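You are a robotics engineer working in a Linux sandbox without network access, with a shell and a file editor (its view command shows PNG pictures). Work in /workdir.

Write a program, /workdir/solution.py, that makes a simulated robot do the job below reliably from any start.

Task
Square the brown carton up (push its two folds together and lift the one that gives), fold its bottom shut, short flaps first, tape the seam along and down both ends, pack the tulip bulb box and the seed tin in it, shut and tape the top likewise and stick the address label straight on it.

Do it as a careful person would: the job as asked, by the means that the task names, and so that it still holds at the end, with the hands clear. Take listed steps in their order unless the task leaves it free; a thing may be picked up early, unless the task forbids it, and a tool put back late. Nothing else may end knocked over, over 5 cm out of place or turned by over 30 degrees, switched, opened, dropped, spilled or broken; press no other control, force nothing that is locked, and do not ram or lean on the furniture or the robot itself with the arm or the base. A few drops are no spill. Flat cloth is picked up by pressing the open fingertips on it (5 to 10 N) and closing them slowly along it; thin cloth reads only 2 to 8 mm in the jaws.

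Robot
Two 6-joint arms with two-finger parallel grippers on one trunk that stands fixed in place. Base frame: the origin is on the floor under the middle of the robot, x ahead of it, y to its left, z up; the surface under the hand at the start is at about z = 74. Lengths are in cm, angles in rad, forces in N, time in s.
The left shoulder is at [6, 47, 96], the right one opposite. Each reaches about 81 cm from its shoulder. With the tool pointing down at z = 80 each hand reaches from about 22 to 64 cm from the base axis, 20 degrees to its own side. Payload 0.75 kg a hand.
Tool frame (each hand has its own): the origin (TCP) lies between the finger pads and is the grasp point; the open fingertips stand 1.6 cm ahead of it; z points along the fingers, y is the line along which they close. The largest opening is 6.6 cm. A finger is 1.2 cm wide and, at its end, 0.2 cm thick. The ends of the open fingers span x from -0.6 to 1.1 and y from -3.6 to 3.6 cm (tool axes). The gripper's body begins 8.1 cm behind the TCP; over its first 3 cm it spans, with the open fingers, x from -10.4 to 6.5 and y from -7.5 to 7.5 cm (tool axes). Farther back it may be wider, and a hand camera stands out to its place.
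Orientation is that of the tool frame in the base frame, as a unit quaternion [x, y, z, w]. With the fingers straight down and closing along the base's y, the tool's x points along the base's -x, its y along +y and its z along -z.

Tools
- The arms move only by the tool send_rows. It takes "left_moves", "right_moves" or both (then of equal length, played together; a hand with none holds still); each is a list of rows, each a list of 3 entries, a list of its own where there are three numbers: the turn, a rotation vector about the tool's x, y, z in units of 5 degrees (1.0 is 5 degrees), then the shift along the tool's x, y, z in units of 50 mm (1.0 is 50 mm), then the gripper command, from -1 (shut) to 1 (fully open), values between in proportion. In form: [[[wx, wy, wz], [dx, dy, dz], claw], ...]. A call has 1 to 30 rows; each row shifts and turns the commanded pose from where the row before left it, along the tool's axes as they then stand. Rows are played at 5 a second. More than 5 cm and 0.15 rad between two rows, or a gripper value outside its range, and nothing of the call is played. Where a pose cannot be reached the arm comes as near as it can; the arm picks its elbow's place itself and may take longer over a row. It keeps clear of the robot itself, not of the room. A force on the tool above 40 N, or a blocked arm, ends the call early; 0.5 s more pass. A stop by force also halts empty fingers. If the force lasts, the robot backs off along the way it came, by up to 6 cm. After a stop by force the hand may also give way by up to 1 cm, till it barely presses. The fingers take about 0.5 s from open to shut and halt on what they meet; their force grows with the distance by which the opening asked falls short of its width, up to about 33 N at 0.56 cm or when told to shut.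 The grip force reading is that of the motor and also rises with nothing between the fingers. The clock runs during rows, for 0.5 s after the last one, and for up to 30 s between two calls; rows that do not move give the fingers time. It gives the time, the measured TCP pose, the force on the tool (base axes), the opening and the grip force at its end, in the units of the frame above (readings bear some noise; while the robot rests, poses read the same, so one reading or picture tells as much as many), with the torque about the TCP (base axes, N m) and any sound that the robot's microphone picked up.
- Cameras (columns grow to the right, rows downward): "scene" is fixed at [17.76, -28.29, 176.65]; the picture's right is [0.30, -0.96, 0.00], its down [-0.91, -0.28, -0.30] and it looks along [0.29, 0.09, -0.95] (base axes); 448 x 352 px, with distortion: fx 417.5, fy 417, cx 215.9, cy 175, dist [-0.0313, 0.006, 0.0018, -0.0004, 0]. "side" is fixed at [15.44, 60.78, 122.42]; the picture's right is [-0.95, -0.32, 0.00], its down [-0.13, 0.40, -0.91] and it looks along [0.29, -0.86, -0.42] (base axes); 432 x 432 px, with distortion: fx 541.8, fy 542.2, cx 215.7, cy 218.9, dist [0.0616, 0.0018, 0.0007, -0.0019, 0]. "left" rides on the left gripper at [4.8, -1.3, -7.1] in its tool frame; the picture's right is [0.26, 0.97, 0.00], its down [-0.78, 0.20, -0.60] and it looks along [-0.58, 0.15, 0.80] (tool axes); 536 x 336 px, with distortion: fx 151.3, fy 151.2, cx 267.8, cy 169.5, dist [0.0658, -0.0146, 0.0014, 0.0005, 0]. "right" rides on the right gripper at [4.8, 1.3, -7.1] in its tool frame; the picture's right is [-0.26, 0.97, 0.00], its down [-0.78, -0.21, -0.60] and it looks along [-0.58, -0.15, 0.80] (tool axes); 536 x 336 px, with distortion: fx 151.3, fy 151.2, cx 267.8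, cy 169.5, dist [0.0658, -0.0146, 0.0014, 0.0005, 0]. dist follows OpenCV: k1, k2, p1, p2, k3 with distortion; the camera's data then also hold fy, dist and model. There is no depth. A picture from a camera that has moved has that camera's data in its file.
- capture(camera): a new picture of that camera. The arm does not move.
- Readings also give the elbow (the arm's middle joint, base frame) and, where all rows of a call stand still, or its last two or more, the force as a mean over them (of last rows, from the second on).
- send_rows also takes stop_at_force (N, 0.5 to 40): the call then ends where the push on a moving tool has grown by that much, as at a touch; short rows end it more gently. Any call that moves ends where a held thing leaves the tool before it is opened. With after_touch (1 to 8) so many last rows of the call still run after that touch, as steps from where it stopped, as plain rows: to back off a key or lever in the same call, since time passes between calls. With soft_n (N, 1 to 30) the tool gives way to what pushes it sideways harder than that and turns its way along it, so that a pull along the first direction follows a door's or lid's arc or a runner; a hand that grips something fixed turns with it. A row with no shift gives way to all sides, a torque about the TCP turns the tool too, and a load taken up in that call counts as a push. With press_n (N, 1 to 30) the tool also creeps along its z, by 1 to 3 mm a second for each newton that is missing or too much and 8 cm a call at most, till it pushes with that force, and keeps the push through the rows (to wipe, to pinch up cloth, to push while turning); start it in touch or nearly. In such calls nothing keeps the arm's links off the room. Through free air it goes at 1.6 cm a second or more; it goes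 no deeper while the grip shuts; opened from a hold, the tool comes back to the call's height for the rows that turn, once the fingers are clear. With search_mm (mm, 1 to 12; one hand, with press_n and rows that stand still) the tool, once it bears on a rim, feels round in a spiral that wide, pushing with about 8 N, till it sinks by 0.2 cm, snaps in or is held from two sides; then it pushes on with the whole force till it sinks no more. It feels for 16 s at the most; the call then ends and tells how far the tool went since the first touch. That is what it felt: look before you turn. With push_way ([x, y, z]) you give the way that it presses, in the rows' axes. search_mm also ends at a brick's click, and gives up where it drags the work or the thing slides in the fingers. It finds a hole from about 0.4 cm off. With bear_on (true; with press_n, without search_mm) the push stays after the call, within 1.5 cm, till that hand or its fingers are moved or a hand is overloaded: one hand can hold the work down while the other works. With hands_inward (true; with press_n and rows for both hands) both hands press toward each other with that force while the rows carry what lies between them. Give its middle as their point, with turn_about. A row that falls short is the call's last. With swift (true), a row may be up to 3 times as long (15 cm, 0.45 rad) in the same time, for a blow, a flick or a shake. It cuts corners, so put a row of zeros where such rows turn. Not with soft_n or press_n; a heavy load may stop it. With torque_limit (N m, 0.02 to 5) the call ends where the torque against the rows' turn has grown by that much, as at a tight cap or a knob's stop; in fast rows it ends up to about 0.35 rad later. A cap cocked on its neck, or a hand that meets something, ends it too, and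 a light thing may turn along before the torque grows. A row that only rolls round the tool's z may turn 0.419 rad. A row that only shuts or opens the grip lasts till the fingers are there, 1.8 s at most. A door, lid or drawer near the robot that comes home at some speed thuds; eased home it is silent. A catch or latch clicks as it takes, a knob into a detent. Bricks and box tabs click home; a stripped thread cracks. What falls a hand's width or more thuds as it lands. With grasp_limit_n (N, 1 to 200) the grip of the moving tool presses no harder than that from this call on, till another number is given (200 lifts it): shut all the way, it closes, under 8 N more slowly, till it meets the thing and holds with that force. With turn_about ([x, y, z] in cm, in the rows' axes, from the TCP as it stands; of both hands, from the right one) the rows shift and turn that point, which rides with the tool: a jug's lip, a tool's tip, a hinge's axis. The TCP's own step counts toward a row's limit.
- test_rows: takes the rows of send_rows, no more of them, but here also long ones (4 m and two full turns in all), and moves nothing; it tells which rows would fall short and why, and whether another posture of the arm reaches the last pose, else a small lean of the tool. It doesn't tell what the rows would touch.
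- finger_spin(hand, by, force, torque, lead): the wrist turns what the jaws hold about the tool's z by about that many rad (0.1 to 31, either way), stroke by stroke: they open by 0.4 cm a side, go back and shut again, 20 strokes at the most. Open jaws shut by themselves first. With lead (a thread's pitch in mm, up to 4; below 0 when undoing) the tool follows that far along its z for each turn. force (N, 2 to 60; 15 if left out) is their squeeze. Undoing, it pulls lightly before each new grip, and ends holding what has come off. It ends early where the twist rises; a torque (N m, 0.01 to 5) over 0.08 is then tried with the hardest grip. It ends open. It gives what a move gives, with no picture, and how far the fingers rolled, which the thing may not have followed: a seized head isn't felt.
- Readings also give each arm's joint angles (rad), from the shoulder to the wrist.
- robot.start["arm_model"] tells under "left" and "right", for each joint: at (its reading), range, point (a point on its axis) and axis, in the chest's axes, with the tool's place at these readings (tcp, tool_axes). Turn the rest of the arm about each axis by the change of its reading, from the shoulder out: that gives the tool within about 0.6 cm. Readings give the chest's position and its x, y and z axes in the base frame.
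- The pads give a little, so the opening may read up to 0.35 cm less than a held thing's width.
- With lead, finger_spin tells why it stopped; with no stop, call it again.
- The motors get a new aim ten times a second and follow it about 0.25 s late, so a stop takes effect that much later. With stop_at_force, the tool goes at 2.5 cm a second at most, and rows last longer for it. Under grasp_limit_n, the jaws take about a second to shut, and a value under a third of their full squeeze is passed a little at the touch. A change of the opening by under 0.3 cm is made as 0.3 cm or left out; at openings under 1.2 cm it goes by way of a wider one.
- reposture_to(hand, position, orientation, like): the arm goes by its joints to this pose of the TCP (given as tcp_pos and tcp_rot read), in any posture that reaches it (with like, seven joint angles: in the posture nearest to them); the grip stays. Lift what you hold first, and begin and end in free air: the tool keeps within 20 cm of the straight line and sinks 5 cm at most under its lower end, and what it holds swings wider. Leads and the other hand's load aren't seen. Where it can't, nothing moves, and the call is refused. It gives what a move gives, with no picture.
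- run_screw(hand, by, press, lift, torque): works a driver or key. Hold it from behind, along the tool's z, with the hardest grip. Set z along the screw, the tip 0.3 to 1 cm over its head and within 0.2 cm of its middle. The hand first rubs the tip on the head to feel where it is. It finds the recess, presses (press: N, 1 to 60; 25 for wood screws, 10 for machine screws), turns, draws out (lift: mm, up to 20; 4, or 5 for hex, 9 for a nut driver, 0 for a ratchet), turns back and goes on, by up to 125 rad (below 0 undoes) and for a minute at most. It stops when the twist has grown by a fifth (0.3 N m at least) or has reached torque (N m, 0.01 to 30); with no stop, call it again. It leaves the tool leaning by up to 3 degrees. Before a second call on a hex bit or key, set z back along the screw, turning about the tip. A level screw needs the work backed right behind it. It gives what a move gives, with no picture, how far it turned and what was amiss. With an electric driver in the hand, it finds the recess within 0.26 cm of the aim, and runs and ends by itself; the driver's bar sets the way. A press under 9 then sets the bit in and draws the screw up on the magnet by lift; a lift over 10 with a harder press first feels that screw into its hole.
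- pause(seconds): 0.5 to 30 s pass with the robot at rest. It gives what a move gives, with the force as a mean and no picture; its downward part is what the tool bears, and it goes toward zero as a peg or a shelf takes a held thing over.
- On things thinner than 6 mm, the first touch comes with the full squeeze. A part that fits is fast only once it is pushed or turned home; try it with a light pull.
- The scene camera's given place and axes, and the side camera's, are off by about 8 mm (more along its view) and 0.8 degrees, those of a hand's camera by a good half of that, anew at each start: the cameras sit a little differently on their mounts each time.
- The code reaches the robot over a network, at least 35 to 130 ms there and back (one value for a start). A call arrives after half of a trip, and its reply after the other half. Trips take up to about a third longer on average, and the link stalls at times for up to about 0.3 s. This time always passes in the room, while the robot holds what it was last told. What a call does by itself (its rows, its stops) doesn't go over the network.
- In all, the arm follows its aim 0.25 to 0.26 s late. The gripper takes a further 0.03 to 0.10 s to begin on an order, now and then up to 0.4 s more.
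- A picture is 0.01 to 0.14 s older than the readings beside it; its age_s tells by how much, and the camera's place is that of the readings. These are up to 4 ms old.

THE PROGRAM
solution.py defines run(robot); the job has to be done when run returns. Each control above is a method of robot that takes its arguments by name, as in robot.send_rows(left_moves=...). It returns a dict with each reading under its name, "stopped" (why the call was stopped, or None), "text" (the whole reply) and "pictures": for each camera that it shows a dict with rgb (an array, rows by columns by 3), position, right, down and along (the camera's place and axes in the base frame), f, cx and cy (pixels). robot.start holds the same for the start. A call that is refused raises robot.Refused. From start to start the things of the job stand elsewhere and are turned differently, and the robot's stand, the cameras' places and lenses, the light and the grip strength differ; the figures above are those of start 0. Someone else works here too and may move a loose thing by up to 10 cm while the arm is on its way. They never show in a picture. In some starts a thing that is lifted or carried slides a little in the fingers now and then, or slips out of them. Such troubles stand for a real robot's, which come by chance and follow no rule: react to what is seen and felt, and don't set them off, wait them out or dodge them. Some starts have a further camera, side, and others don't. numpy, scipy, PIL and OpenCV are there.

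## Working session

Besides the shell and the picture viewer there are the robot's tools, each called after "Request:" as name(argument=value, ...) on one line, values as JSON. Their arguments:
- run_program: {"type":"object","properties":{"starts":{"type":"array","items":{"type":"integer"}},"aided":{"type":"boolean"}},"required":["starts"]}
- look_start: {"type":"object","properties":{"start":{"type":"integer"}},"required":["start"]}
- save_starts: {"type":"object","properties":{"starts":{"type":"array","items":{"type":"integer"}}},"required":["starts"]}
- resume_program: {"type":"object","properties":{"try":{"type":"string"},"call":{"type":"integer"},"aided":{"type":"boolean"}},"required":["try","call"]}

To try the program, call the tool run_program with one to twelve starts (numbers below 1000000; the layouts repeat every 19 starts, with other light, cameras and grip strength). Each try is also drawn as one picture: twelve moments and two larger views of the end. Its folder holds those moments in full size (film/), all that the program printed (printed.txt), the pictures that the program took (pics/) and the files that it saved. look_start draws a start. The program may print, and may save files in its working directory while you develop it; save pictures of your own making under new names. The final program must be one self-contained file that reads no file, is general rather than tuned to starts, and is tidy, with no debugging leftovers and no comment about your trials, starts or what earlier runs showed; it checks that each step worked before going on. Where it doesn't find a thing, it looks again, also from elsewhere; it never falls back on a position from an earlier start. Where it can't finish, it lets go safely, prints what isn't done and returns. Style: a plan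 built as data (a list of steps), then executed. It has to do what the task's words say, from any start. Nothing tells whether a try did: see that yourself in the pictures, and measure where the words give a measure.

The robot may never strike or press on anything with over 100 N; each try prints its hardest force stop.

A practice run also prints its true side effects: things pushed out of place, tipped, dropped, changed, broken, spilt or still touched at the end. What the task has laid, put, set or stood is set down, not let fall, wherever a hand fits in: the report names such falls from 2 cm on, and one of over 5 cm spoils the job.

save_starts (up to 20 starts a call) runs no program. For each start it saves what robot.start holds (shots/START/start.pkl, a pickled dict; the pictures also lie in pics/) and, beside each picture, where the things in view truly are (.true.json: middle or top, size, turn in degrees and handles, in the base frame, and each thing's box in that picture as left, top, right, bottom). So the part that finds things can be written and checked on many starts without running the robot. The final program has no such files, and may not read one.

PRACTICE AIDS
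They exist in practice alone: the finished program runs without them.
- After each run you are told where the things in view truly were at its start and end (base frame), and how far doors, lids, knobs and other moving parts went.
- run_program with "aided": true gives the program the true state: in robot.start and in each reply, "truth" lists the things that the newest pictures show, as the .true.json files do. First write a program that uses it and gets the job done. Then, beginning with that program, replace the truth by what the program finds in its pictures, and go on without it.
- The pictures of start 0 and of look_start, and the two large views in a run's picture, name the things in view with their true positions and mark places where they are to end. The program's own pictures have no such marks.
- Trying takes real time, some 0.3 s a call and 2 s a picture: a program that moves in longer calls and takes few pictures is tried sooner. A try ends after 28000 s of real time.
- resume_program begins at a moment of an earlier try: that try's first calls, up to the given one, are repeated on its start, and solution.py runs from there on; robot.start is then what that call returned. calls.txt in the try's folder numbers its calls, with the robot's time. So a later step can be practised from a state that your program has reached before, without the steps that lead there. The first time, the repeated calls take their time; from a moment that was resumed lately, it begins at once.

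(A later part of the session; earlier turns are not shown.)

```bash
cd /workdir && cat src/45_job* src/55_square* src/40_things*
```

```text
# ---------------------------------------------------------------- finding the things

LOOKOUT = {"left": tip(vec(24, 14, 108), aim(-25, 78)), "right": tip(vec(26, -38, 108), aim(0, 78))}
ALL_ROUND = range(-180, 180, 10)
# Angles of an end's flaps: near, far, left and right.
OPEN, CREASED, STRAINED, AJAR, SHUT = (0, 0, 0, 0), (0, 0, 53, 53), (0, 12, 80, 80), (5, 50, 85, 85), (90, 90, 90, 90)
GUN_RESTS = (0, 0), (175, 0), (90, -7), (-90, 48), (-90, 27), (-90, -20), (0, 20), (180, 20)  # its roll and dip
HELD = 34, 0, 0.2, 0.5, 0, 0  # how the gun mostly hangs in the pinch


def held_pose(angle, along, across, up, roll, yaw):
    """The gun in the tool's frame, swung by angle from the fingers' line."""
    R = turn(Y, angle - 90) @ rot(rad(vec(roll, 0, yaw)))
    return Pose(R @ vec(along, across, up), R)


class Job:
    """The robot and what is known of the things on its table."""

    def __init__(self, robot):
        self.rig = Rig(robot)
        self.eyes = Eyes(self.rig)
        self.attempt = 0  # of the step at hand
        self.table = self.leaflet = self.label = self.gun = None
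        self.flat, self.angle = None, 0  # the lying carton's left fold, and how far it is raised
        self.box, self.flaps = None, OPEN  # the middle of the standing carton's upper creases, and the flaps there
        self.shear = 0  # how far it is out of square
        self.gun_tilt, self.gun_roll = None, 0  # the roll is 90 where the gun has fallen on edge, 180 on its other side
        self.held, self.slant = None, 0  # the gun in the right hand, and its angle to the fingers
        self.holding = None  # how the left hand holds the flaps down
        self.items, self.filled = {}, 0  # where the items are, and how much of the carton's floor they cover
        self.places = {}  # where the carton is to be for each stage, and where the gun belongs
        self.label_skew = 0  # of the fingers that hold the label

    def look_out(self, hand):
        """A picture from a hand that is raised over the table."""
        self.rig.arms[hand].grip = 1
        self.rig.fly(**{hand: LOOKOUT[hand]})
        self.rig.stay(hand, rows=2)
        picture = self.eyes.look(hand)
        self.rig.park(hand)
        return picture

    def find(self, name, seek, needed, lookouts=HANDS):
        for hand in (None, *lookouts):
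            picture = self.look_out(hand) if hand else self.eyes.look()
            place, extras, match = seek(picture)
            self.report(name, place, extras, match, picture)
            if match >= needed:
                return place, extras
        raise Trouble(f"the {name} is not to be seen")

    def fixtures(self, with_gun=True):
        return [STAND, MOUNT, *self.leaflet, *feeder_blocks(self.label), *(gun_blocks(self.gun) if with_gun else ())]

    def clearance(self, points, aim_at=None):
        """The gap between points and all things but the one that is aimed at."""
        blocks = self.fixtures(aim_at is not self.gun)
        blocks += [item_block(item, place) for item, place in self.items.items() if item is not aim_at]
        above = 20 if self.holding else FLAP * (self.flaps != SHUT)
        blocks += [box_block(self.box, above)] if self.box not in (None, aim_at) else []
        return min(block.distance(points).min() for block in blocks)

    def find_table(self):
        """The table's outline, and the leaflet that leans at its back."""
        picture, grid = self.eyes.look(), floor_grid()
        wood = morph(morph(is_green(picture.sample(picture.log, grid)), cv2.MORPH_CLOSE, 3), cv2.MORPH_OPEN, 7)
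        if wood.sum() * CELL**2 < 1500:
            raise Trouble("the table is not to be seen")
        self.table = ConvexHull(grid[wood, :2]).equations
        pale = (picture.sample(picture.shades["pale"], grid) > 0) & (self.inland(grid) > 0)
        for block in feeder_blocks(self.label):
            pale &= block.distance(grid, level=True) > 5
        sheet, self.leaflet = largest(morph(pale, cv2.MORPH_CLOSE, 3)), []
        if sheet.sum() * CELL**2 > 130:
            middle, (s, t), yaw = cv2.minAreaRect(grid[sheet, :2].astype(np.float32))
            self.leaflet = [Block(Place(vec(*middle, TABLE) + 0.5 * z * X, yaw), both_ways(s / 2), both_ways(t / 2), (0, z + 4))
                            for z in (0, 4, 8, 12)]

    def inland(self, points):
        """How far within the table's outline points lie."""
        return -(points[..., :2] @ self.table[:, :2].T + self.table[:, 2]).max(-1)

    def at_box(self, points):
        return box_block(self.box).distance(points, level=True) < 2 if self.box else False

    def find_label(self):
        self.label, _ = self.find("label", lambda picture: locate(
            [picture], label_shape, search(picture, feeder_shape(), LABEL_LEVEL, ALL_ROUND, self.at_box)), 0.55)

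    def find_gun(self):
        """One view is enough for a gun that lies where it belongs; it takes two to tell how a fallen one rests."""
        def shape(*rest):
            return gun_shape(gun_rest(*rest))

        def guesses(view, rest):
            first = search(view, shape(*rest)[:2], TABLE, ALL_ROUND, self.at_box)
            return first, search(view, shape(*rest)[:2], TABLE, ALL_ROUND, self.at_box, first.p)

        def fitted(views, rests, give):
            return best_fit(locate(views, shape, guess, rest, (3, 3, 10, give, give))
                            for view, rest in product(views, rests) for guess in guesses(view, rest))

        def seek(picture):
            pictures.append(picture)
            place, rest, match = fitted([picture], GUN_RESTS[:1], 0.01)
            if not home or match > 0.55 and norm(place.p - home.p) < 4:
                return place, rest, match
            return fitted(pictures, GUN_RESTS, 4) if len(pictures) > 1 else (place, rest, 0)

        pictures, home = [], self.places and self.places["gun"].moved(z=TABLE - GUN_LEVEL)
        place, (roll, dip) = self.find("tape gun", seek, 0.34, ["right"])
        lift, self.gun_tilt = gun_rest(roll, dip)
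        self.gun, self.gun_roll = place.moved(*lift), 90 * round(abs(roll) / 90)

    @property
    def gun_at_home(self):
        home = self.places["gun"]
        return self.gun_roll == 0 and norm(self.gun.at(9) - home.at(9)) < 4 and abs(wrap(self.gun.yaw - home.yaw)) < 20

    def seek_item(self, picture, item):
        near = [(block, 7) for block in self.leaflet] + [(block, 1) for block in feeder_blocks(self.label)]
        near += [(item_block(TULIPS, self.items[TULIPS]), 1)] if item == TIN else []

        def barred(points):
            return np.any([self.inland(points) < -1, *[block.distance(points, level=True) < by for block, by in near]], 0)

        guesses = [search(picture, item_shape(item), TABLE, range(0, 180, 10) if item.oblong else [0], barred)]
        guesses += [self.items[item]] if item in self.items else []
        return best_fit(locate([picture], lambda: item_shape(item), guess) for guess in guesses)

    def find_item(self, item):
        self.items[item], _ = self.find(item.name, lambda picture: self.seek_item(picture, item), 0.6)
        return self.items[item]

    def confirm_item(self, item):
        """Make sure, from the left hand just over it, that an item is still where it was seen."""
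        picture, place = self.eyes.look("left"), self.items[item]
        seen, _, match = locate([picture], lambda: item_shape(item), place)
        self.report(item.name, seen, (), match, picture)
        if match < 0.65 or norm(seen.p - place.p) > 0.9 or item.oblong and abs(seen.yaw - place.yaw) > 8:
            raise Trouble(f"the {item.name} has been moved")

    def cover(self, shade, place, *halves):
        """How much of a level rectangle shows a shade, and how much does not."""
        picture, points = self.eyes.look(), place.world(cuboid(*[np.arange(-half, half, CELL) for half in halves], 0))
        shown = picture.sample(picture.shades[shade], points[None]) > 0.5
        self.trace("floor", shown.sum() * CELL**2, (~shown).sum() * CELL**2)
        return shown.sum() * CELL**2, (~shown).sum() * CELL**2

    def find_lying_carton(self):
        """From above, raised walls can look like a shifted carton; so they are also seen from the left."""
        angles, aside = ((2,), []) if self.angle < 8 else ((2, 15, 23, 33, 48, 68, 87, 105), [self.look_out("left")])

        def merit(found):
            place, (angle,), match = found
            return match - (min(0.03 * norm(place.p - self.flat.p) + 0.003 * abs(angle - self.angle), 0.15) if self.flat else 0)

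        def seek(picture):
            return max((locate([picture, *aside], tube_shape, search(picture, tube_shape(angle), TABLE, range(-135, -39, 5)),
                               [angle], (3, 3, 10, min(angle / 2, 6))) for angle in angles), key=merit)

        self.flat, (self.angle,) = self.find("lying carton", seek, 0.6)

    def seek_box(self, picture, near, flaps):
        """Fit the standing carton near a place; failing that, where the most card shows, turned ever further."""
        level, shut = near.p[2], flaps == SHUT
        loose = level == ON_FLAPS and not shut
        bends = [0.1] * 4 if shut else (20 if flaps == AJAR else 0.7, 1 + 1.2 * flaps[1], 3, 3)
        grid = floor_grid((TABLE + level + FLAP * (not shut)) / 2)
        card = (picture.sample(picture.shades["card"], grid) > 0) & (self.inland(grid) > -8)
        outline = largest(morph(ndimage.binary_fill_holes(card), cv2.MORPH_OPEN, 8))
        middle = (*grid[outline, :2].mean(0), level) if outline.any() else near.p

        def fitted(guess, shear=0):
            return locate([picture], lambda *x: box_shape(level, *x), guess,
                          (shear, *flaps, 0, 0), (2, 2, 8, 1 + 7 * loose, *bends, 0.12, 0.12))

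        fits = [fitted(near)] + [fitted(Place(middle, near.yaw + by)) for by in (0, -25, 25)]
        if best_fit(fits)[-1] < 0.7:
            fits += [fitted(Place(middle, near.yaw + by), 15 * loose) for by in range(-80, 81, 20)]
        return best_fit(fits)

    def find_box(self, near, flaps, lookouts=HANDS):
        self.box, (self.shear, *_) = self.find(
            "standing carton", lambda picture: self.seek_box(picture, near, flaps), 0.5 if flaps == SHUT else 0.6, lookouts)
        self.flaps = flaps

    def find_gun_in_hand(self):
        """See how far the gun has swung in the pinch, from above and from between the left fingers."""
        tool, pictures = self.rig.right.pose, [self.eyes.look(), self.eyes.look("left")]
        shape = gun_shape() + [("card", cuboid((21, 24.3), (-2.2, -2), (-2.4, 2.4)))]

        def model(x):
            held = held_pose(*x)
            return [(shade, (corners @ held.R.T + held.p) @ tool.R.T + tool.p) for shade, corners in shape]

        x, match = best_fit(fit(pictures, model, vec(angle, *HELD[1:]), (8, 0.5, 0.2, 0.3, 1.5, 1.5))
                            for angle in range(20, 70, 8))
        self.report("held", None, x, match, pictures[0])
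        if match < 0.08:
            raise Trouble("the tape gun is not to be seen in the hand")
        self.hold_gun(held_pose(*x))

    def hold_gun(self, held):
        self.held = held
        self.slant = deg(np.arctan2(held.R[0, 0], held.R[2, 0]))
        self.rig.right.bear(GUN_WEIGHT, *[held.p + held.R @ point for point in (GUN_CENTRE, ROLLER)])


# ---------------------------------------------------------------- squaring the carton and standing it up
# The lying carton's frame has its origin on the table at the left fold, and s toward the right fold.

def on_flat(flat, z):
    return flat.tool(FLAT / 2, 0, z, 180, 90, 90)


def at_left_fold(flat, s, z, pitch=55):
    return flat.tool(s, 0, z, 0, pitch, -90)


def at_right_fold(flat, s, z):
    return flat.tool(FLAT + s + 0.1, 0, z, 180, 74, 90)


def behind_left_fold(flat, s, z=0, angle=0):
    """The open left hand as a stop: on the table while the wall is a wedge, flatter once the wall is steep."""
    steep = np.interp(angle, (55, 85), (0, 1))
    return flat.tool(s, 0, z + 0.6 + 1.1 * steep, 0, 38 - 7 * steep)


def span_at(angle):
    """The right jaws open along with the fold, or it wedges between the fingertips."""
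    return np.interp(angle, (55, 100, 125), (4.9, 6.2, 6.6))


def astride_fold(flat, angle, sink=0.6):
    """The open right hand, with one finger on the top wall and the other outside the raised right fold."""
    depth = np.interp(angle, (40, 65), (2.2, 1.5))
    pitch = deg(np.arccos(depth / span_at(angle)))
    back = span_at(angle) / 2 * sin(pitch) + depth / np.tan(rad(max(angle, pitch)))
    s, z = 2 * (LONG + WIDE * cos(angle)) + 0.15, CARD + 2 * WIDE * sin(angle)
    return flat.tool(s - back, 0, z - sink - depth / 2, 180, pitch, 90)


def slide_carton(job, goal):
    """Press on the flat carton and take it along, circling a little where it has to turn much."""
    rig, start = job.rig, job.flat
    ends = [place.moved(FLAT / 2) for place in (start, goal)]
    laps = int(max(0, abs(wrap(goal.yaw - start.yaw)) / 2 - norm(ends[1].p - ends[0].p)) / 7 + 0.8)
    path = []
    for share in np.linspace(0, 1, 8 * laps + 2):
        middle, round_about = ends[0].toward(ends[1], share), 1.2 * (heading(360 * laps * share) - X)
        twist = 0.6 * wrap(middle.yaw - start.yaw)  # the fingertips slip round by some of their turn
        path.append(on_flat(Place(middle.p + round_about, middle.yaw + twist).moved(-FLAT / 2), 0.7))
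    rig.right.grip = 1
    rig.fly(right=[on_flat(start, 12), *path])
    rig.move(right=on_flat(start, 2.5))
    rig.settle("right")
    rig.move(right=path[0], step=0.6)
    rig.press(right=np.clip(rig.right.force[2] - 26, -9, 0) * Z)
    rig.move(right=path, step=0.7, swing=0.04, hold=2)
    for _ in range(2):
        lag = (path[-1].p - rig.right.pose.p) * (1, 1, 0)
        rig.move(right=shifted(rig.right.target, lag), step=0.7, hold=1)
    rig.move(right=path[-1])
    rig.press(right=0 * Z)
    rig.move(right=shifted(path[-1], 11 * Z))
    rig.park()
    job.flat = goal


def crack_carton(job, force, height):
    """Push the two folds together, the right fingertip at the height of its crease, and lift that fold as it gives."""
    rig, flat = job.rig, job.flat

    def rising(angle, off=0):
        return flat.tool(2 * (LONG + WIDE * cos(angle)) + 0.2 + off, 0, 2 * WIDE * sin(angle) - 0.6,
                         180, np.interp(angle, (15, 50), (74, 87)), 90)

    def squeeze(push):
        push = norm(rig.right.capped(flat.way(-push)))
        return {"left": rig.left.capped(flat.way(0.8 * push, 0, -5 - 0.22 * push)), "right": flat.way(-push)}

    def span():
        return norm(tip_of(rig.right.pose) - tip_of(rig.left.pose))

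    def rise(angles, push):
        rig.move(left=[at_left_fold(flat, -0.3, left_z, np.interp(a, (15, 35), (55, 58))) for a in angles],
                 right=[rising(a) for a in angles], step=1, push=squeeze(push))
        job.trace("hands")

    job.angle = 22
    rig.left.grip = rig.right.grip = -1
    rig.fly(left=[at_left_fold(flat, *stage) for stage in ((-2, 10, 60), (-1, 0), (-1, 0, 58))],
            right=[at_right_fold(flat, 1, 12), at_right_fold(flat, 1, 0), rising(70)])
    rig.move(left=at_left_fold(flat, -1, 3), right=at_right_fold(flat, 1, 3))
    rig.settle(*HANDS)
    rig.move(left=at_left_fold(flat, -1, 1.2), right=at_right_fold(flat, 1, 1.2), step=0.4)
    rig.touch("left", at_left_fold(flat, -1, -1.5), 7)
    rig.press(left=-11 * Z)
    rig.touch("right", at_right_fold(flat, 1, -1.5), 7)
    (s, _, left_z), (_, _, right_z) = flat.local(tip_of(rig.left.target)), flat.local(tip_of(rig.right.pose))
    flat = flat.moved(s + 0.3)
    rig.move(right=at_right_fold(flat, -0.3, right_z + height), step=0.3)
    rig.press(rows=4, **squeeze(16))
    job.trace("hands")
    opened = span() - 0.9
    rig.move(right=at_right_fold(flat, -0.6, 2.1), step=0.4)
    back = [at_right_fold(flat, -0.6, 3), at_right_fold(flat, 2, 3)]
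    if span() > opened:  # else a fingertip has slid off its fold
        rig.press(rows=4, **squeeze(force))
        rig.stay("right", rows=2)
        rise(range(15, 36, 5), 12)
        back = [rising(20), rising(8), rising(8, 3)]
        if span() < opened:
            rise(range(40, 71, 5), 6)
            back = [rising(55), rising(40), rising(35, 3)]
    rig.move(right=[*back, shifted(back[-1], 8 * Z)], step=1.5, push={"right": 0 * Z})
    rig.press(left=0 * Z)
    rig.move(left=[at_left_fold(flat, -1.8, 1, 58), at_left_fold(flat, -2.5, 10, 60)], step=1.5)
    rig.park()


def backing_place(job):
    """Where, and facing which way, the left hand backs the left fold: with its wrist bent and its body clear of things."""
    flat, outward = job.flat, azimuth(job.flat.p - SHOULDER["left"])

    def dislike(place):
        body = hand_points([behind_left_fold(place, s, 0, angle) for s, angle in product((-2, -0.5), (0, 100))])
        return (shortfall(2 * (job.clearance(body) - 1.4 - job.attempt), abs(place.yaw - outward) - 8)
                + norm(place.p - flat.p) / 3 + abs(place.yaw - flat.yaw) / 16)

    return min((flat.moved(-3.3 * sin(max(slew - 8, 0)), t, yaw=slew)
                for t, slew in product((0, -1.5), range(-8, 17, 2))), key=dislike)


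def overbend_carton(job, shift):
    """Raise the walls, take the carton right by shift, and lean it well past square, so that it springs back to square."""
    rig, flat, first = job.rig, job.flat, min(job.angle, 95)
    along, moved = flat.way(1), flat.moved(shift)
    near = shifted(astride_fold(flat, first, 0), 2.2 * along)
    backing = backing_place(job)

    def stop(*stage, by=0):
        return shifted(behind_left_fold(backing, *stage), by * along)

    rig.left.grip, rig.right.grip = 1, grip_for(span_at(first))
    rig.fly(left=[stop(-3, 7, 90), stop(-2, 0, first), stop(0, 0, 100, by=shift)],
            right=[shifted(near, 8 * Z), near, astride_fold(flat, 100), astride_fold(moved, 135)])
    rig.move(left=stop(-1.8, 1.5, first), right=shifted(near, 1.5 * Z))
    rig.move(left=stop(-0.9, 1, first), right=near, step=0.5)
    rig.settle(*HANDS, within=0.2)
    if first < 55:
        rig.touch("left", stop(-0.9, -0.8, first), 7)
    low = np.clip(rig.left.target.p[2] - stop(0, 0, first).p[2], -0.4, 0.5)
    rig.move(left=stop(-0.6, low, first), right=astride_fold(flat, first + 1, 0), step=0.5,
             push={"left": -6 * (first < 55) * Z})
    job.trace("tube")
    for last, push, down in ((55, 4, 6), (100, 3, 0)):
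        angles = np.arange(last, first, -5)[::-1]
        if len(angles):
            rig.move(left=[stop(-0.4 - 0.005 * a, low * (a < 85), a) for a in angles],
                     right=[astride_fold(flat, a) for a in angles], step=1, grip={"right": grip_for(span_at(last))},
                     push={"left": 0.6 * push * along - down * Z, "right": -push * along})
            first = last
            job.trace("tube")
    if shift:
        rig.move(left=stop(-0.9, 0.3, 100, by=shift), right=astride_fold(moved, 100), step=1, push={"left": 2.5 * along})
    rig.move(right=astride_fold(moved, 100, 1), hold=1, push={"right": -4 * along - 7 * Z})
    rig.move(left=[stop(s, z, 100, by=shift) for s, z in ((-5, 2.5), (-8, 10), (-12, 19))], step=2, push={"left": 0 * Z})
    rig.move(right=[astride_fold(moved, a, 0.7) for a in (105, 110, 115, 120, 125)], step=1, grip={"right": 1})
    rig.touch("right", astride_fold(moved, 136), 9)
    rig.stay("right", rows=12)
    job.trace("tube")
    rig.move(right=[astride_fold(moved, a, 0.5) for a in range(125, 99, -5)], step=1, push={"right": 0 * Z})
    rig.move(right=shifted(rig.right.target, -8 * rig.right.target.R[:, 2]))
    rig.park()
    job.flat, job.angle = moved, 85


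def pinch_offset(swivel):
    """How far from the crease the fingertips stay, so that the swivelled hand's body keeps off the flap's edge."""
    return np.interp(abs(swivel), (12, 30), (1.3, 3.7))


def to_near_flap(top, pitch, swivel):
    """The way of the right hand onto the near flap of the lying carton's top wall."""
    def hand(depth, extra):
        R = aim(top.yaw + 90, pitch + extra, -90) @ turn(Y, swivel)
        return tip(top.at(0, -HIGH - pinch_offset(swivel)) - depth * R[:, 2], R)

    clear = 10 - 1.15 * pinch_offset(swivel)
    return [shifted(hand(clear + 0.5, 10), 7 * Z), shifted(hand(clear, 5), -0.15 * clear * Z),
            shifted(hand(clear / 2, 2), -0.06 * clear * Z), hand(0, 0)]


def top_wall(flat, angle):
    return flat.moved(LONG + 2 * WIDE * cos(angle), 0, CARD / 2 + 2 * WIDE * sin(angle))


def standing_up(top, goal, pitch, swivel):
    """The way of the pinched flap from the lying carton to the one that stands on its top flaps."""
    def hand(place, z, pitch):
        return tip(place.at(z=z), aim(place.yaw + 90, pitch, -90) @ turn(Y, swivel))

    start, end = top.moved(t=-HIGH - pinch_offset(swivel)), goal.moved(t=WIDE, z=pinch_offset(swivel))
    return [hand(start, 11, pitch), hand(start.toward(end, 0.4), 15, 42), hand(end.moved(t=-4), 12, 72),
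            hand(end.moved(t=-2), 8, 84), hand(end, 3.5, 87), hand(end, -0.3, 87), hand(end, 8, 80)]


def stand_carton(job, goal, pitch, swivel):
    """Pinch a bottom flap, let the carton hang from it, and set it down on its top flaps."""
    rig, top = job.rig, top_wall(job.flat, job.angle)
    approach, way = to_near_flap(top, pitch, swivel), standing_up(top, goal, pitch, swivel)
    rig.right.grip = 1
    rig.fly(right=approach + way)
    rig.move(right=approach[1])
    rig.settle("right")
    rig.move(right=approach[2:], step=1.5)
    for limit in (15, 200):
        if rig.right.width > 0.8:
            rig.jaws(rows=6, limit=limit, right=-1)
    job.trace("hands")
    rig.move(right=way[:-2], push={"right": 0.9 * Z})
    rig.settle("right")
    job.box = goal
    rig.move(right=way[-2], step=0.7, hold=1, push={"right": 0 * Z})
    job.trace("hands")
    rig.jaws(right=0)
    rig.move(right=way[-1])
    rig.park()


# ---------------------------------------------------------------- the things' measures and shapes

CARD, FLAP = 0.35, 7.5
LONG, WIDE, HIGH = 10.68, 7.68, 5.15  # from the carton's middle to its walls' and long flaps' creases
FLAT = 2 * (LONG + WIDE)  # from fold to fold of the flat carton
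ON_FLAPS, ON_BOTTOM = TABLE + 2 * HIGH + FLAP - 0.05, TABLE + 2 * HIGH + 0.1  # heights of the upper creases
ROLLER, ROLLER_RADIUS = vec(23.45, -3.27, 0), 1.25  # in the gun's frame, from the handle's middle
NOSE, GUN_LEVEL = 24.0, TABLE + 2.9
GUN_WEIGHT, GUN_CENTRE = 4.0, vec(13, 1.2, 0)
ROLL, ROLL_RADIUS = vec(12.4, 2.5, 0), 5.5
GUN_BODY = np.vstack([drum(*ROLL[:2], (-2.9, 2.7), ROLL_RADIUS), cuboid((-6, 0, 6), (-1.2, 1.2), (-1.7, 1.7)),
                      cuboid((22, 24.7), (-4.5, -2), (-2.9, 0, 2.7))])
PAD_GRIP = 1.07  # torque (N cm) that the pads hold for each newton of squeeze
PINCH = 0.6  # how far ahead of the TCP a handle pivots
LABEL, LABEL_LEVEL = (11.4, 7.6), TABLE + 7.5

# An item's stowage: how far right of the carton's middle it goes, and the turn, tilt and lean of the hand there.
Item = namedtuple("Item", "name length width height oblong weight stowage")
TULIPS = Item("tulip bulb box", 13.0, 5.2, 7.0, True, 1.5, (-0.3, 90, 5, 0))
TIN = Item("seed tin", 5.5, 5.5, 7.5, False, 1.0, (-5.7, 141, 1, 16))


def both_ways(half):
    return -half, half


def tube_shape(angle):
    """The lying carton, from its left fold, with its side walls raised by angle."""
    s, z = 2 * WIDE * cos(angle), 2 * WIDE * abs(sin(angle))
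    ends, width = vec(0.22, 2 * LONG - 0.22), both_ways(HIGH + FLAP + 0.1)
    return [("card", np.vstack([cuboid(ends, width, (0, CARD)), cuboid(ends + s, width, z + 1.5 * CARD)]))]


def box_shape(level, shear=0, near=0, far=0, left=0, right=0, *sway):
    """The standing carton, from the middle of its upper creases, with its flaps bent in by these angles."""
    def walls(z):
        return cuboid(both_ways(LONG + CARD / 2), both_ways(WIDE + CARD / 2), z)

    def flap(out, half, reach, z, angle):
        crease = np.outer(both_ways(half), np.cross(Z, out)) + (reach + CARD / 2) * out + z * Z
        return np.vstack([crease, crease + FLAP * (cos(angle) * Z - sin(angle) * out)])

    parts = [walls((-2 * HIGH, 0))]
    if level == ON_FLAPS:
        parts.append(np.vstack([walls(-2 * HIGH), walls(TABLE - level) + (*sway, 0)]))
    if near < 80:
        parts += [flap(-Y, LONG - 0.2, WIDE, 0, near), flap(Y, LONG - 0.2, WIDE, 0, far)]
    if left < 30:
        parts += [flap(-X, WIDE - 0.3, LONG, -0.4, left), flap(X, WIDE - 0.3, LONG, -0.4, right)]
    parts = [("card", part) for part in parts] + [("lit card", walls(CARD / 2))] * int(near >= 80)
    return [(shade, part + np.outer(part[:, 1] * sin(shear), X)) for shade, part in parts]


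def item_shape(item):
    if item.oblong:
        return [("pale", cuboid(both_ways(item.length / 2), both_ways(item.width / 2), (0, item.height)))]
    return [("metal", drum(0, 0, item.height, item.width / 2))]


def label_shape():
    return [("paper", cuboid(both_ways(LABEL[0] / 2), both_ways(LABEL[1] / 2), 0))]


def feeder_shape():
    """The label, and the feeder's top on three sides of it."""
    rims = ((6.2, 8.5), (-6, 6)), ((-3, 8), (4.3, 6)), ((-3, 8), (-6, -4.3))
    return label_shape() + [("grey", cuboid(s, t, 0)) for s, t in rims]


def gun_rest(roll, dip):
    """How the gun rests over a point of the table, rolled about its handle and with its nose dipping."""
    R = turn(Y, dip) @ turn(X, roll)
    return Pose(-(GUN_BODY @ R.T)[:, 2].min() * Z, R)


def gun_shape(pose=Pose(0 * Z, np.eye(3))):
    """The gun's handle and roll, and what else shows from above: the hub, the side plate or, on edge, the tape."""
    plate = vec((5, -1.4, -2.8), (24.1, -3.9, -2.8), (24.2, -3, -2.8), (16, 4.3, -2.8), (5, 4.3, -2.8))
    tape = np.vstack([cuboid(s, t, (-2.4, 2.4)) for s, t in ((14, -2), (24.3, -2.2), (24.5, -3.5))])
    side = round(pose.R[2, 2])
    parts = [("red", cuboid((-6, 5.5 + side / 2), (-1.2, 1.2), (-1.7, 1.7))),
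             ("card", drum(*ROLL[:2], (-2.4, 2.4), ROLL_RADIUS)),
             {1: ("red", drum(*ROLL[:2], 2.5, 3.8)), 0: ("card", tape), -1: ("pale", plate)}[side]]
    return [(shade, corners @ pose.R.T + pose.p) for shade, corners in parts]


class Block:
    """A level box that stands for a thing in the way."""

    def __init__(self, place, s, t, z):
        low, high = vec(s, t, z).T
        self.place, self.half = place.moved(*(low + high) / 2), (high - low) / 2

    def distance(self, points, level=False):
        return (np.abs(self.place.local(points)) - self.half)[..., :2 if level else 3].max(-1)


def item_block(item, place):
    return Block(place, both_ways(item.length / 2), both_ways(item.width / 2), (0, item.height))


def box_block(box, flaps=0):
    return Block(box, both_ways(LONG + CARD / 2), both_ways(WIDE + CARD / 2), (TABLE - box.p[2], CARD + flaps))


def feeder_blocks(label):
    return [Block(label, (-3.3, 8.6), (-6.2, 6.2), (-9, 0)), Block(label, (-5.7, 0), (-3.8, 3.8), (-3, 0))]


def gun_blocks(gun):
    return [Block(gun, s, t, (-4, 2.9)) for s, t in (((-6, 6), (-1.2, 1.2)), ((5, 18), (-3, 8)), ((18, 24.7), (-4.5, 3)))]


ORIGIN = Place((0, 0, 0), 0)
STAND = Block(ORIGIN, (-40, STAND_FRONT), (-90, 90), (0, STAND_TOP))
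MOUNT = Block(Place(SHOULDER["right"], 0), (-12, 12), (-12, 12), (-22, 0))
```

```bash
cd /workdir && cat src/70_pack* ; cat t91.py; ls runs/143_start302; cat runs/143_start302/printed.txt; ls runs/143_start302/pics | grep scene | tr '\n' ' '
```

```text
# ---------------------------------------------------------------- turning over

def at_ends(axis, angle, off=0, steeper=0, lead=-10):
    """Both hands at the end walls, on the axis that the carton has been turned about by angle; the left one is ahead by lead."""
    return {hand: tip(axis.at(side * (LONG + CARD / 2 + off)),
                      turn(axis.way(1), roll) @ aim(axis.yaw + 90 + 90 * side, pitch * cos(roll), 180))
            for hand, side, pitch, roll in (("left", -1, 15 + steeper, angle + lead), ("right", 1, 20 + steeper / 2, angle))}


def turn_over(job):
    """Squeeze the end walls between the open fingertips, level with the centre of mass, and roll both hands."""
    rig, goal = job.rig, job.places["packing"]
    start, end = job.box.moved(z=-HIGH - 1.3), goal.moved(z=-HIGH + 1.3)
    high = [Place((*place.p[:2], 98), place.yaw) for place in (start, end)]
    turning = [(high[0].toward(high[1], angle / 180), angle, 0, 0) for angle in range(0, 181, 20)]
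    stages = [(start.moved(z=14), 0, 4, 0), (start, 0, 2, 0), (start, 0, 0, 0), *turning,
              *[(end.moved(z=z), 180, off, steeper)
                for z, off, steeper in ((6, 0, 0), (1.5, 0, 0), (0, 0, 0), (0, 2, 10), (18, 5, 10))]]

    def hands(way):
        return {hand: [at_ends(axis, way * angle, *more, 15 * way)[hand] for axis, angle, *more in stages] for hand in HANDS}

    def merit(paths):
        job.trace("az", [rig.arms[hand].posture(paths[hand])[0] for hand in HANDS], job.clearance(hand_points(paths["left"]), job.box), job.clearance(hand_points(paths["right"]), job.box))
        return min(*[rig.arms[hand].posture(paths[hand])[0] for hand in HANDS],
                   0.07 * job.clearance(hand_points(paths["left"]), job.box))

    def go(first, last, squeeze=17, lift=0.5, **options):
        axis = stages[first][0]
        rig.move(**{hand: paths[hand][first:last] for hand in HANDS}, **options,
                 push={"left": axis.way(squeeze, 0, lift), "right": axis.way(-squeeze, 0, lift)})
        expect(norm(tip_of(rig.left.pose) - tip_of(rig.right.pose)) > 2 * LONG - 2, "the carton slid out of the hands")

    paths = max(map(hands, (1, -1)), key=merit)
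    rig.left.grip = rig.right.grip = 1
    rig.fly(**paths)
    go(1, 2, 0, 0)
    rig.settle(*HANDS)
    go(2, 3, 0, 0, step=0.6)
    rig.press(rows=4, left=start.way(17), right=start.way(-17))
    go(3, 4, step=2)
    job.trace("box")
    go(4, 7)
    go(7, 10)
    go(10, -4, step=2)
    job.trace("box")
    job.box, job.flaps = goal, OPEN
    overlap = STAND_FRONT + 0.8 - hand_points([rig.left.sent])[:, 0].min()  # the squeeze is commanded toward the stand
    paths["left"][-4:] = [shifted(pose, np.clip(overlap, 0, 1.5) * X) for pose in paths["left"][-4:]]
    job.trace("az", overlap)
    go(-4, -3, step=0.6)
    go(-3, -2, lift=0, step=0.4, hold=1)
    rig.press(rows=3, left=0 * Z, right=0 * Z)
    go(-2, None, 0, 0, step=2)
    rig.park()


def tow_carton(job, goal):
    """Take the carton along by its near flap; till its bottom is taped, a squeeze would fold it up."""
    rig, start = job.rig, job.box
    up = 4.5 if start.p[2] == ON_FLAPS else 2.8  # hanging free, it springs square
    stages = (0, 10), (0, 2), (0, up), (0.5, up), (1, up), (1, 1.9), (1, 10)
    path = best_way(rig.right, ([start.toward(goal, share).tool(0, -WIDE, z, 90, pitch, roll) for share, z in stages]
                                for pitch, roll in product((88, 75), (-90, 90))))
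    rig.right.grip = 0.4
    rig.fly(right=path)
    rig.settle("right")
    rig.move(right=path[1], step=1.5)
    rig.jaws(rows=6, limit=200, right=-1)
    rig.move(right=path[2:-1], step=1, swing=0.05, hold=1)
    job.trace("box")
    rig.jaws(right=0)
    rig.move(right=path[-1])
    rig.park()
    job.box = goal


def squeezing(*stages):
    """The ways of both hands through places of the carton, each with a height and a gap to the end walls."""
    return {hand: [at_ends(place.moved(z=1.3 - HIGH + up), 180, off, 18 * (place.p[2] < ON_FLAPS))[hand]
                   for place, up, off in stages]
            for hand in HANDS}


def shifting_ways(start, goal):
    return squeezing((start, 12, 3), (start, 0, 0), (goal, 0, 0), (goal, 12, 3))


def shift_carton(job, goal):
    """Squeeze the end walls and take the carton to a place, just clear of the table."""
    rig, start = job.rig, job.box
    weight = 1 + sum(item.weight for item, place in job.items.items() if place.p[2] > TABLE)
    rig.left.grip = rig.right.grip = 1
    rig.fly(**shifting_ways(start, goal))
    rig.move(**squeezing((start, 0, 2)))
    rig.settle(*HANDS, within=0.25)
    rig.move(step=0.8, **squeezing((start, 0, 0)))
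    rig.press(rows=3, left=start.way(13), right=start.way(-13))
    for share, up in ((0, 1), (0.5, 1), (1, 1), (1, -0.1)):
        place = start.toward(goal, share)
        rig.move(step=1.2 if up > 0 else 0.4, hold=1, **squeezing((place, up, 0)),
                 push={"left": place.way(13, 0, up * weight / 2), "right": place.way(-13, 0, up * weight / 2)})
    job.trace("box")
    rig.press(left=0 * Z, right=0 * Z)
    rig.move(**squeezing((goal, 0, 3), (goal, 12, 4)))
    rig.park()
    job.box = goal


# ---------------------------------------------------------------- carrying the tulip box and the tin

def best_way(arm, ways, onward=False, clear=lambda way: 9):
    """The first path that is clear and well off the joint limits, or else the best; onward: from where the arm is."""
    rated = []
    for way in ways:
        leeway = arm.leeway(arm.goal, [arm.target, *way]) if onward else arm.posture(way)[0]
        rated.append((min(leeway, 0.12 * (clear(way) - 1)), way))
        if rated[-1][0] > 0.12:
            break
    return max(rated, key=lambda r: r[0])[1]


def over_item(item, place, up=0, tilt=0, lean=0):
    """The TCP pose at the top of an item that tilts toward the shoulder; the fingers also lean along the item."""
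    R = turn(np.cross(heading(azimuth(place.p - SHOULDER["left"])), Z), tilt)
    return Pose(place.at(z=up) + (item.height - 0.02 * lean) * R[:, 2], R @ aim(place.yaw, 90 - lean))


def grasps(item, place):
    """The item's place, turned to each way in which the fingers can take it."""
    outward = azimuth(place.p - SHOULDER["left"])
    if item.oblong:
        return sorted((place, place.moved(yaw=180)), key=lambda turned: abs(wrap(turned.yaw - outward)))
    return [Place(place.p, outward + by) for by in (0, 45, -45, 90, -90, 135, -135)]


def carry(job, item, ways):
    """Take an item by its top along the best of ways(place): over it, at it, ..., just over its goal, at its goal."""
    rig, place = job.rig, job.items[item]
    path = best_way(rig.left, ways(place),
                    clear=lambda way: job.clearance(hand_points(way[:2] + way[-1:] * (not job.box)), item))
    job.trace("az", job.clearance(hand_points(path[:2]), item))
    rig.left.grip = 1
    rig.fly(left=path)
    rig.move(left=shifted(path[1], 4 * Z))
    rig.settle("left")
    job.confirm_item(item)
    rig.move(left=path[1], step=1)
    rig.jaws(rows=6, limit=15, left=-1)
    job.trace("item", item)
    if abs(rig.left.width - item.width) > 0.8:
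        raise Trouble(f"the fingers missed the {item.name}")
    rig.move(left=path[2:-3], step=2.5, push={"left": item.weight * Z})
    rig.settle("left", within=0.25)
    rig.move(left=path[-3], step=1.5)
    for by in ((0, 0), (0.7, 0), (0.3, 0.8), (0.3, -0.8), (-0.7, 0)):  # a little aside where it comes to bear too high
        above, down = (shifted(pose, job.places["packing"].way(*by)) for pose in path[-2:])
        rig.move(left=above, step=1.5)
        rig.settle("left", within=0.25)
        rig.move(left=down, step=0.7, hold=1)
        job.trace("item", item)
        if rig.left.pose.p[2] < down.p[2] + 1:
            break
    rig.left.push, rig.left.trim = 0 * Z, np.zeros(6)
    rig.jaws(left=grip_for(item.width + 0.9))
    rig.move(left=path[:-5:-1][1:], step=2)
    rig.park()


def move_item(job, item, goal):
    """Stand an item elsewhere on the table."""
    def ways(place):
        for lean, start, turned in product((0, 12, 22, 32, 42), grasps(item, place), (0, 180)):
            if lean == 0 or abs(wrap(start.yaw - azimuth(place.p - SHOULDER["left"]))) < 90:
                end = Place(goal.p, start.yaw + wrap(goal.yaw - start.yaw, 180) * item.oblong + turned)
                yield [over_item(item, at, up, lean=lean) for at, up in (
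                    (start, 8), (start, -0.2), (start, 9.5), (start.toward(end, 0.5), 10),
                    (end, 9.5), (end, 6), (end, 1.5), (end, -0.2))]

    carry(job, item, ways)
    job.items[item] = goal


def pack(job, item):
    """Stand an item in the carton, with the hand turned so that its rail passes between the flaps."""
    box, floor = job.box, -2 * HIGH + 1.5 * CARD
    spot, turned, tilt, lean = item.stowage

    def ways(place):
        for start, yaw in product(grasps(item, place), (turned, -turned)):
            t = 8.6 * sin(lean) * sin(yaw)
            inside = [over_item(item, box.moved(s, t, floor, yaw), *stage, lean) for s, *stage in (
                (-3.5, 19.5, 12 + lean / 2), (min(spot - 0.7, -2), 9, 7), (spot, 3.2, tilt), (spot, 0, tilt))]
            yield [over_item(item, start, *stage, lean) for stage in ((8, 0), (-0.2, 0), (8, 2), (19.5, 12))] + inside

    carry(job, item, ways)
    job.items[item] = box.moved(spot, 0, floor, turned)
# t91.py RUN x,y,z half first last : scene crops in order
from t33 import *
import sys
run=sys.argv[1]; p=vec(*eval(sys.argv[2])); half=float(sys.argv[3]); ims=[]
from PIL import ImageDraw
fs=sorted(glob.glob(f'runs/{run}/pics/*scene.png'),key=lambda f:int(f.split('/')[-1].split('_')[0]))
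print([f.split('/')[-1][:-10] for f in fs])
for f in fs[int(sys.argv[4]):int(sys.argv[5])]:
    P=load(f[:-4]); c=P.pixel(p); r=norm(P.pixel(p+half*X)-c)
    im=Image.open(f).convert('RGB').crop([int(v) for v in (c[0]-r,c[1]-r,c[0]+r,c[1]+r)]).resize((300,300),Image.BICUBIC); ImageDraw.Draw(im).text((3,3),f.split('/')[-1][:-10],fill='yellow'); ims.append(im)
sheet_of(ims,4)
calls.txt
film
film.png
pics
printed.txt
solution.py
Trouble with 'stand the seed tin out of the way': the seed tin has been moved
Trouble with 'stand the seed tin out of the way': stopped in row 6 (left hand): the held thing left the tool; the commanded pose is now the measured one
Trouble with 'slide the flat carton to where there is room': the flat carton did not come along
Trouble with 'tape the bottom': the tape did not stick to the left end
Trouble with 'tape the bottom': the tape did not stick to the left end
Trouble with 'tape the bottom': the tape did not stick to the left end
Trouble with 'take the tape gun': the right hand cannot work at [ 31. -56.  98.]
Trouble with 'take the tape gun': the right hand cannot work at [ 31. -56.  98.]
Trouble with 'take the tape gun': the right hand cannot work at [ 31. -56.  98.]
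Trouble with 'take the tape gun': the right hand cannot work at [ 31. -56.  98.]
Trouble with 'take the tape gun': the right hand cannot work at [ 31. -56.  98.]
Trouble with 'take the tape gun': the right hand cannot work at [ 31. -56.  98.]
Trouble with 'take the tape gun': the right hand cannot work at [ 31. -56.  98.]
Trouble with 'take the tape gun': the right hand cannot work at [ 31. -56.  98.]
Not done: take the tape gun; tape the bottom; put the tape gun back; turn the carton over; pack the tulip bulb box; pack the seed tin; slide the carton to where both arms reach it; fold the top's short flaps; fold the top's far long flap; fold the top's near long flap; take the tape gun again; tape the top; put the tape gun back again; make room at the label feeder; peel the label off the feeder; stick the label on
000_scene.json 000_scene.png 006_scene.json 006_scene.png 037_scene.json 037_scene.png 068_scene.json 068_scene.png 096_scene.json 096_scene.png 108_scene.json 108_scene.png 128_scene.json 128_scene.png 151_scene.json 151_scene.png 170_scene.json 170_scene.png 174_scene.json 174_scene.png 193_scene.json 193_scene.png 231_scene.json 231_scene.png 238_scene.json 238_scene.png 276_scene.json 276_scene.png 283_scene.json 283_scene.png 300_scene.json 300_scene.png 313_scene.json 313_scene.png 397_scene.json 397_scene.png 406_scene.json 406_scene.png 410_scene.json 410_scene.png 414_scene.json 414_scene.png 468_scene.json 468_scene.png 479_scene.json 479_scene.png 483_scene.json 483_scene.png 542_scene.json 542_scene.png 553_scene.json 553_scene.png 609_scene.json 609_scene.png 612_scene.json 612_scene.png 614_scene.json 614_scene.png 616_scene.json 616_scene.png 618_scene.json 618_scene.png 620_scene.json 620_scene.png 622_scene.json 622_scene.png 624_scene.json 624_scene.png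 
```

```bash
cd /workdir && python3 t91.py 143_start302 33,-11,90 24 13 25
```

```text
['000', '006', '037', '068', '096', '108', '128', '151', '170', '174', '193', '231', '238', '276', '283', '300', '313', '397', '406', '410', '414', '468', '479', '483', '542', '553', '609', '612', '614', '616', '618', '620', '622', '624']
```

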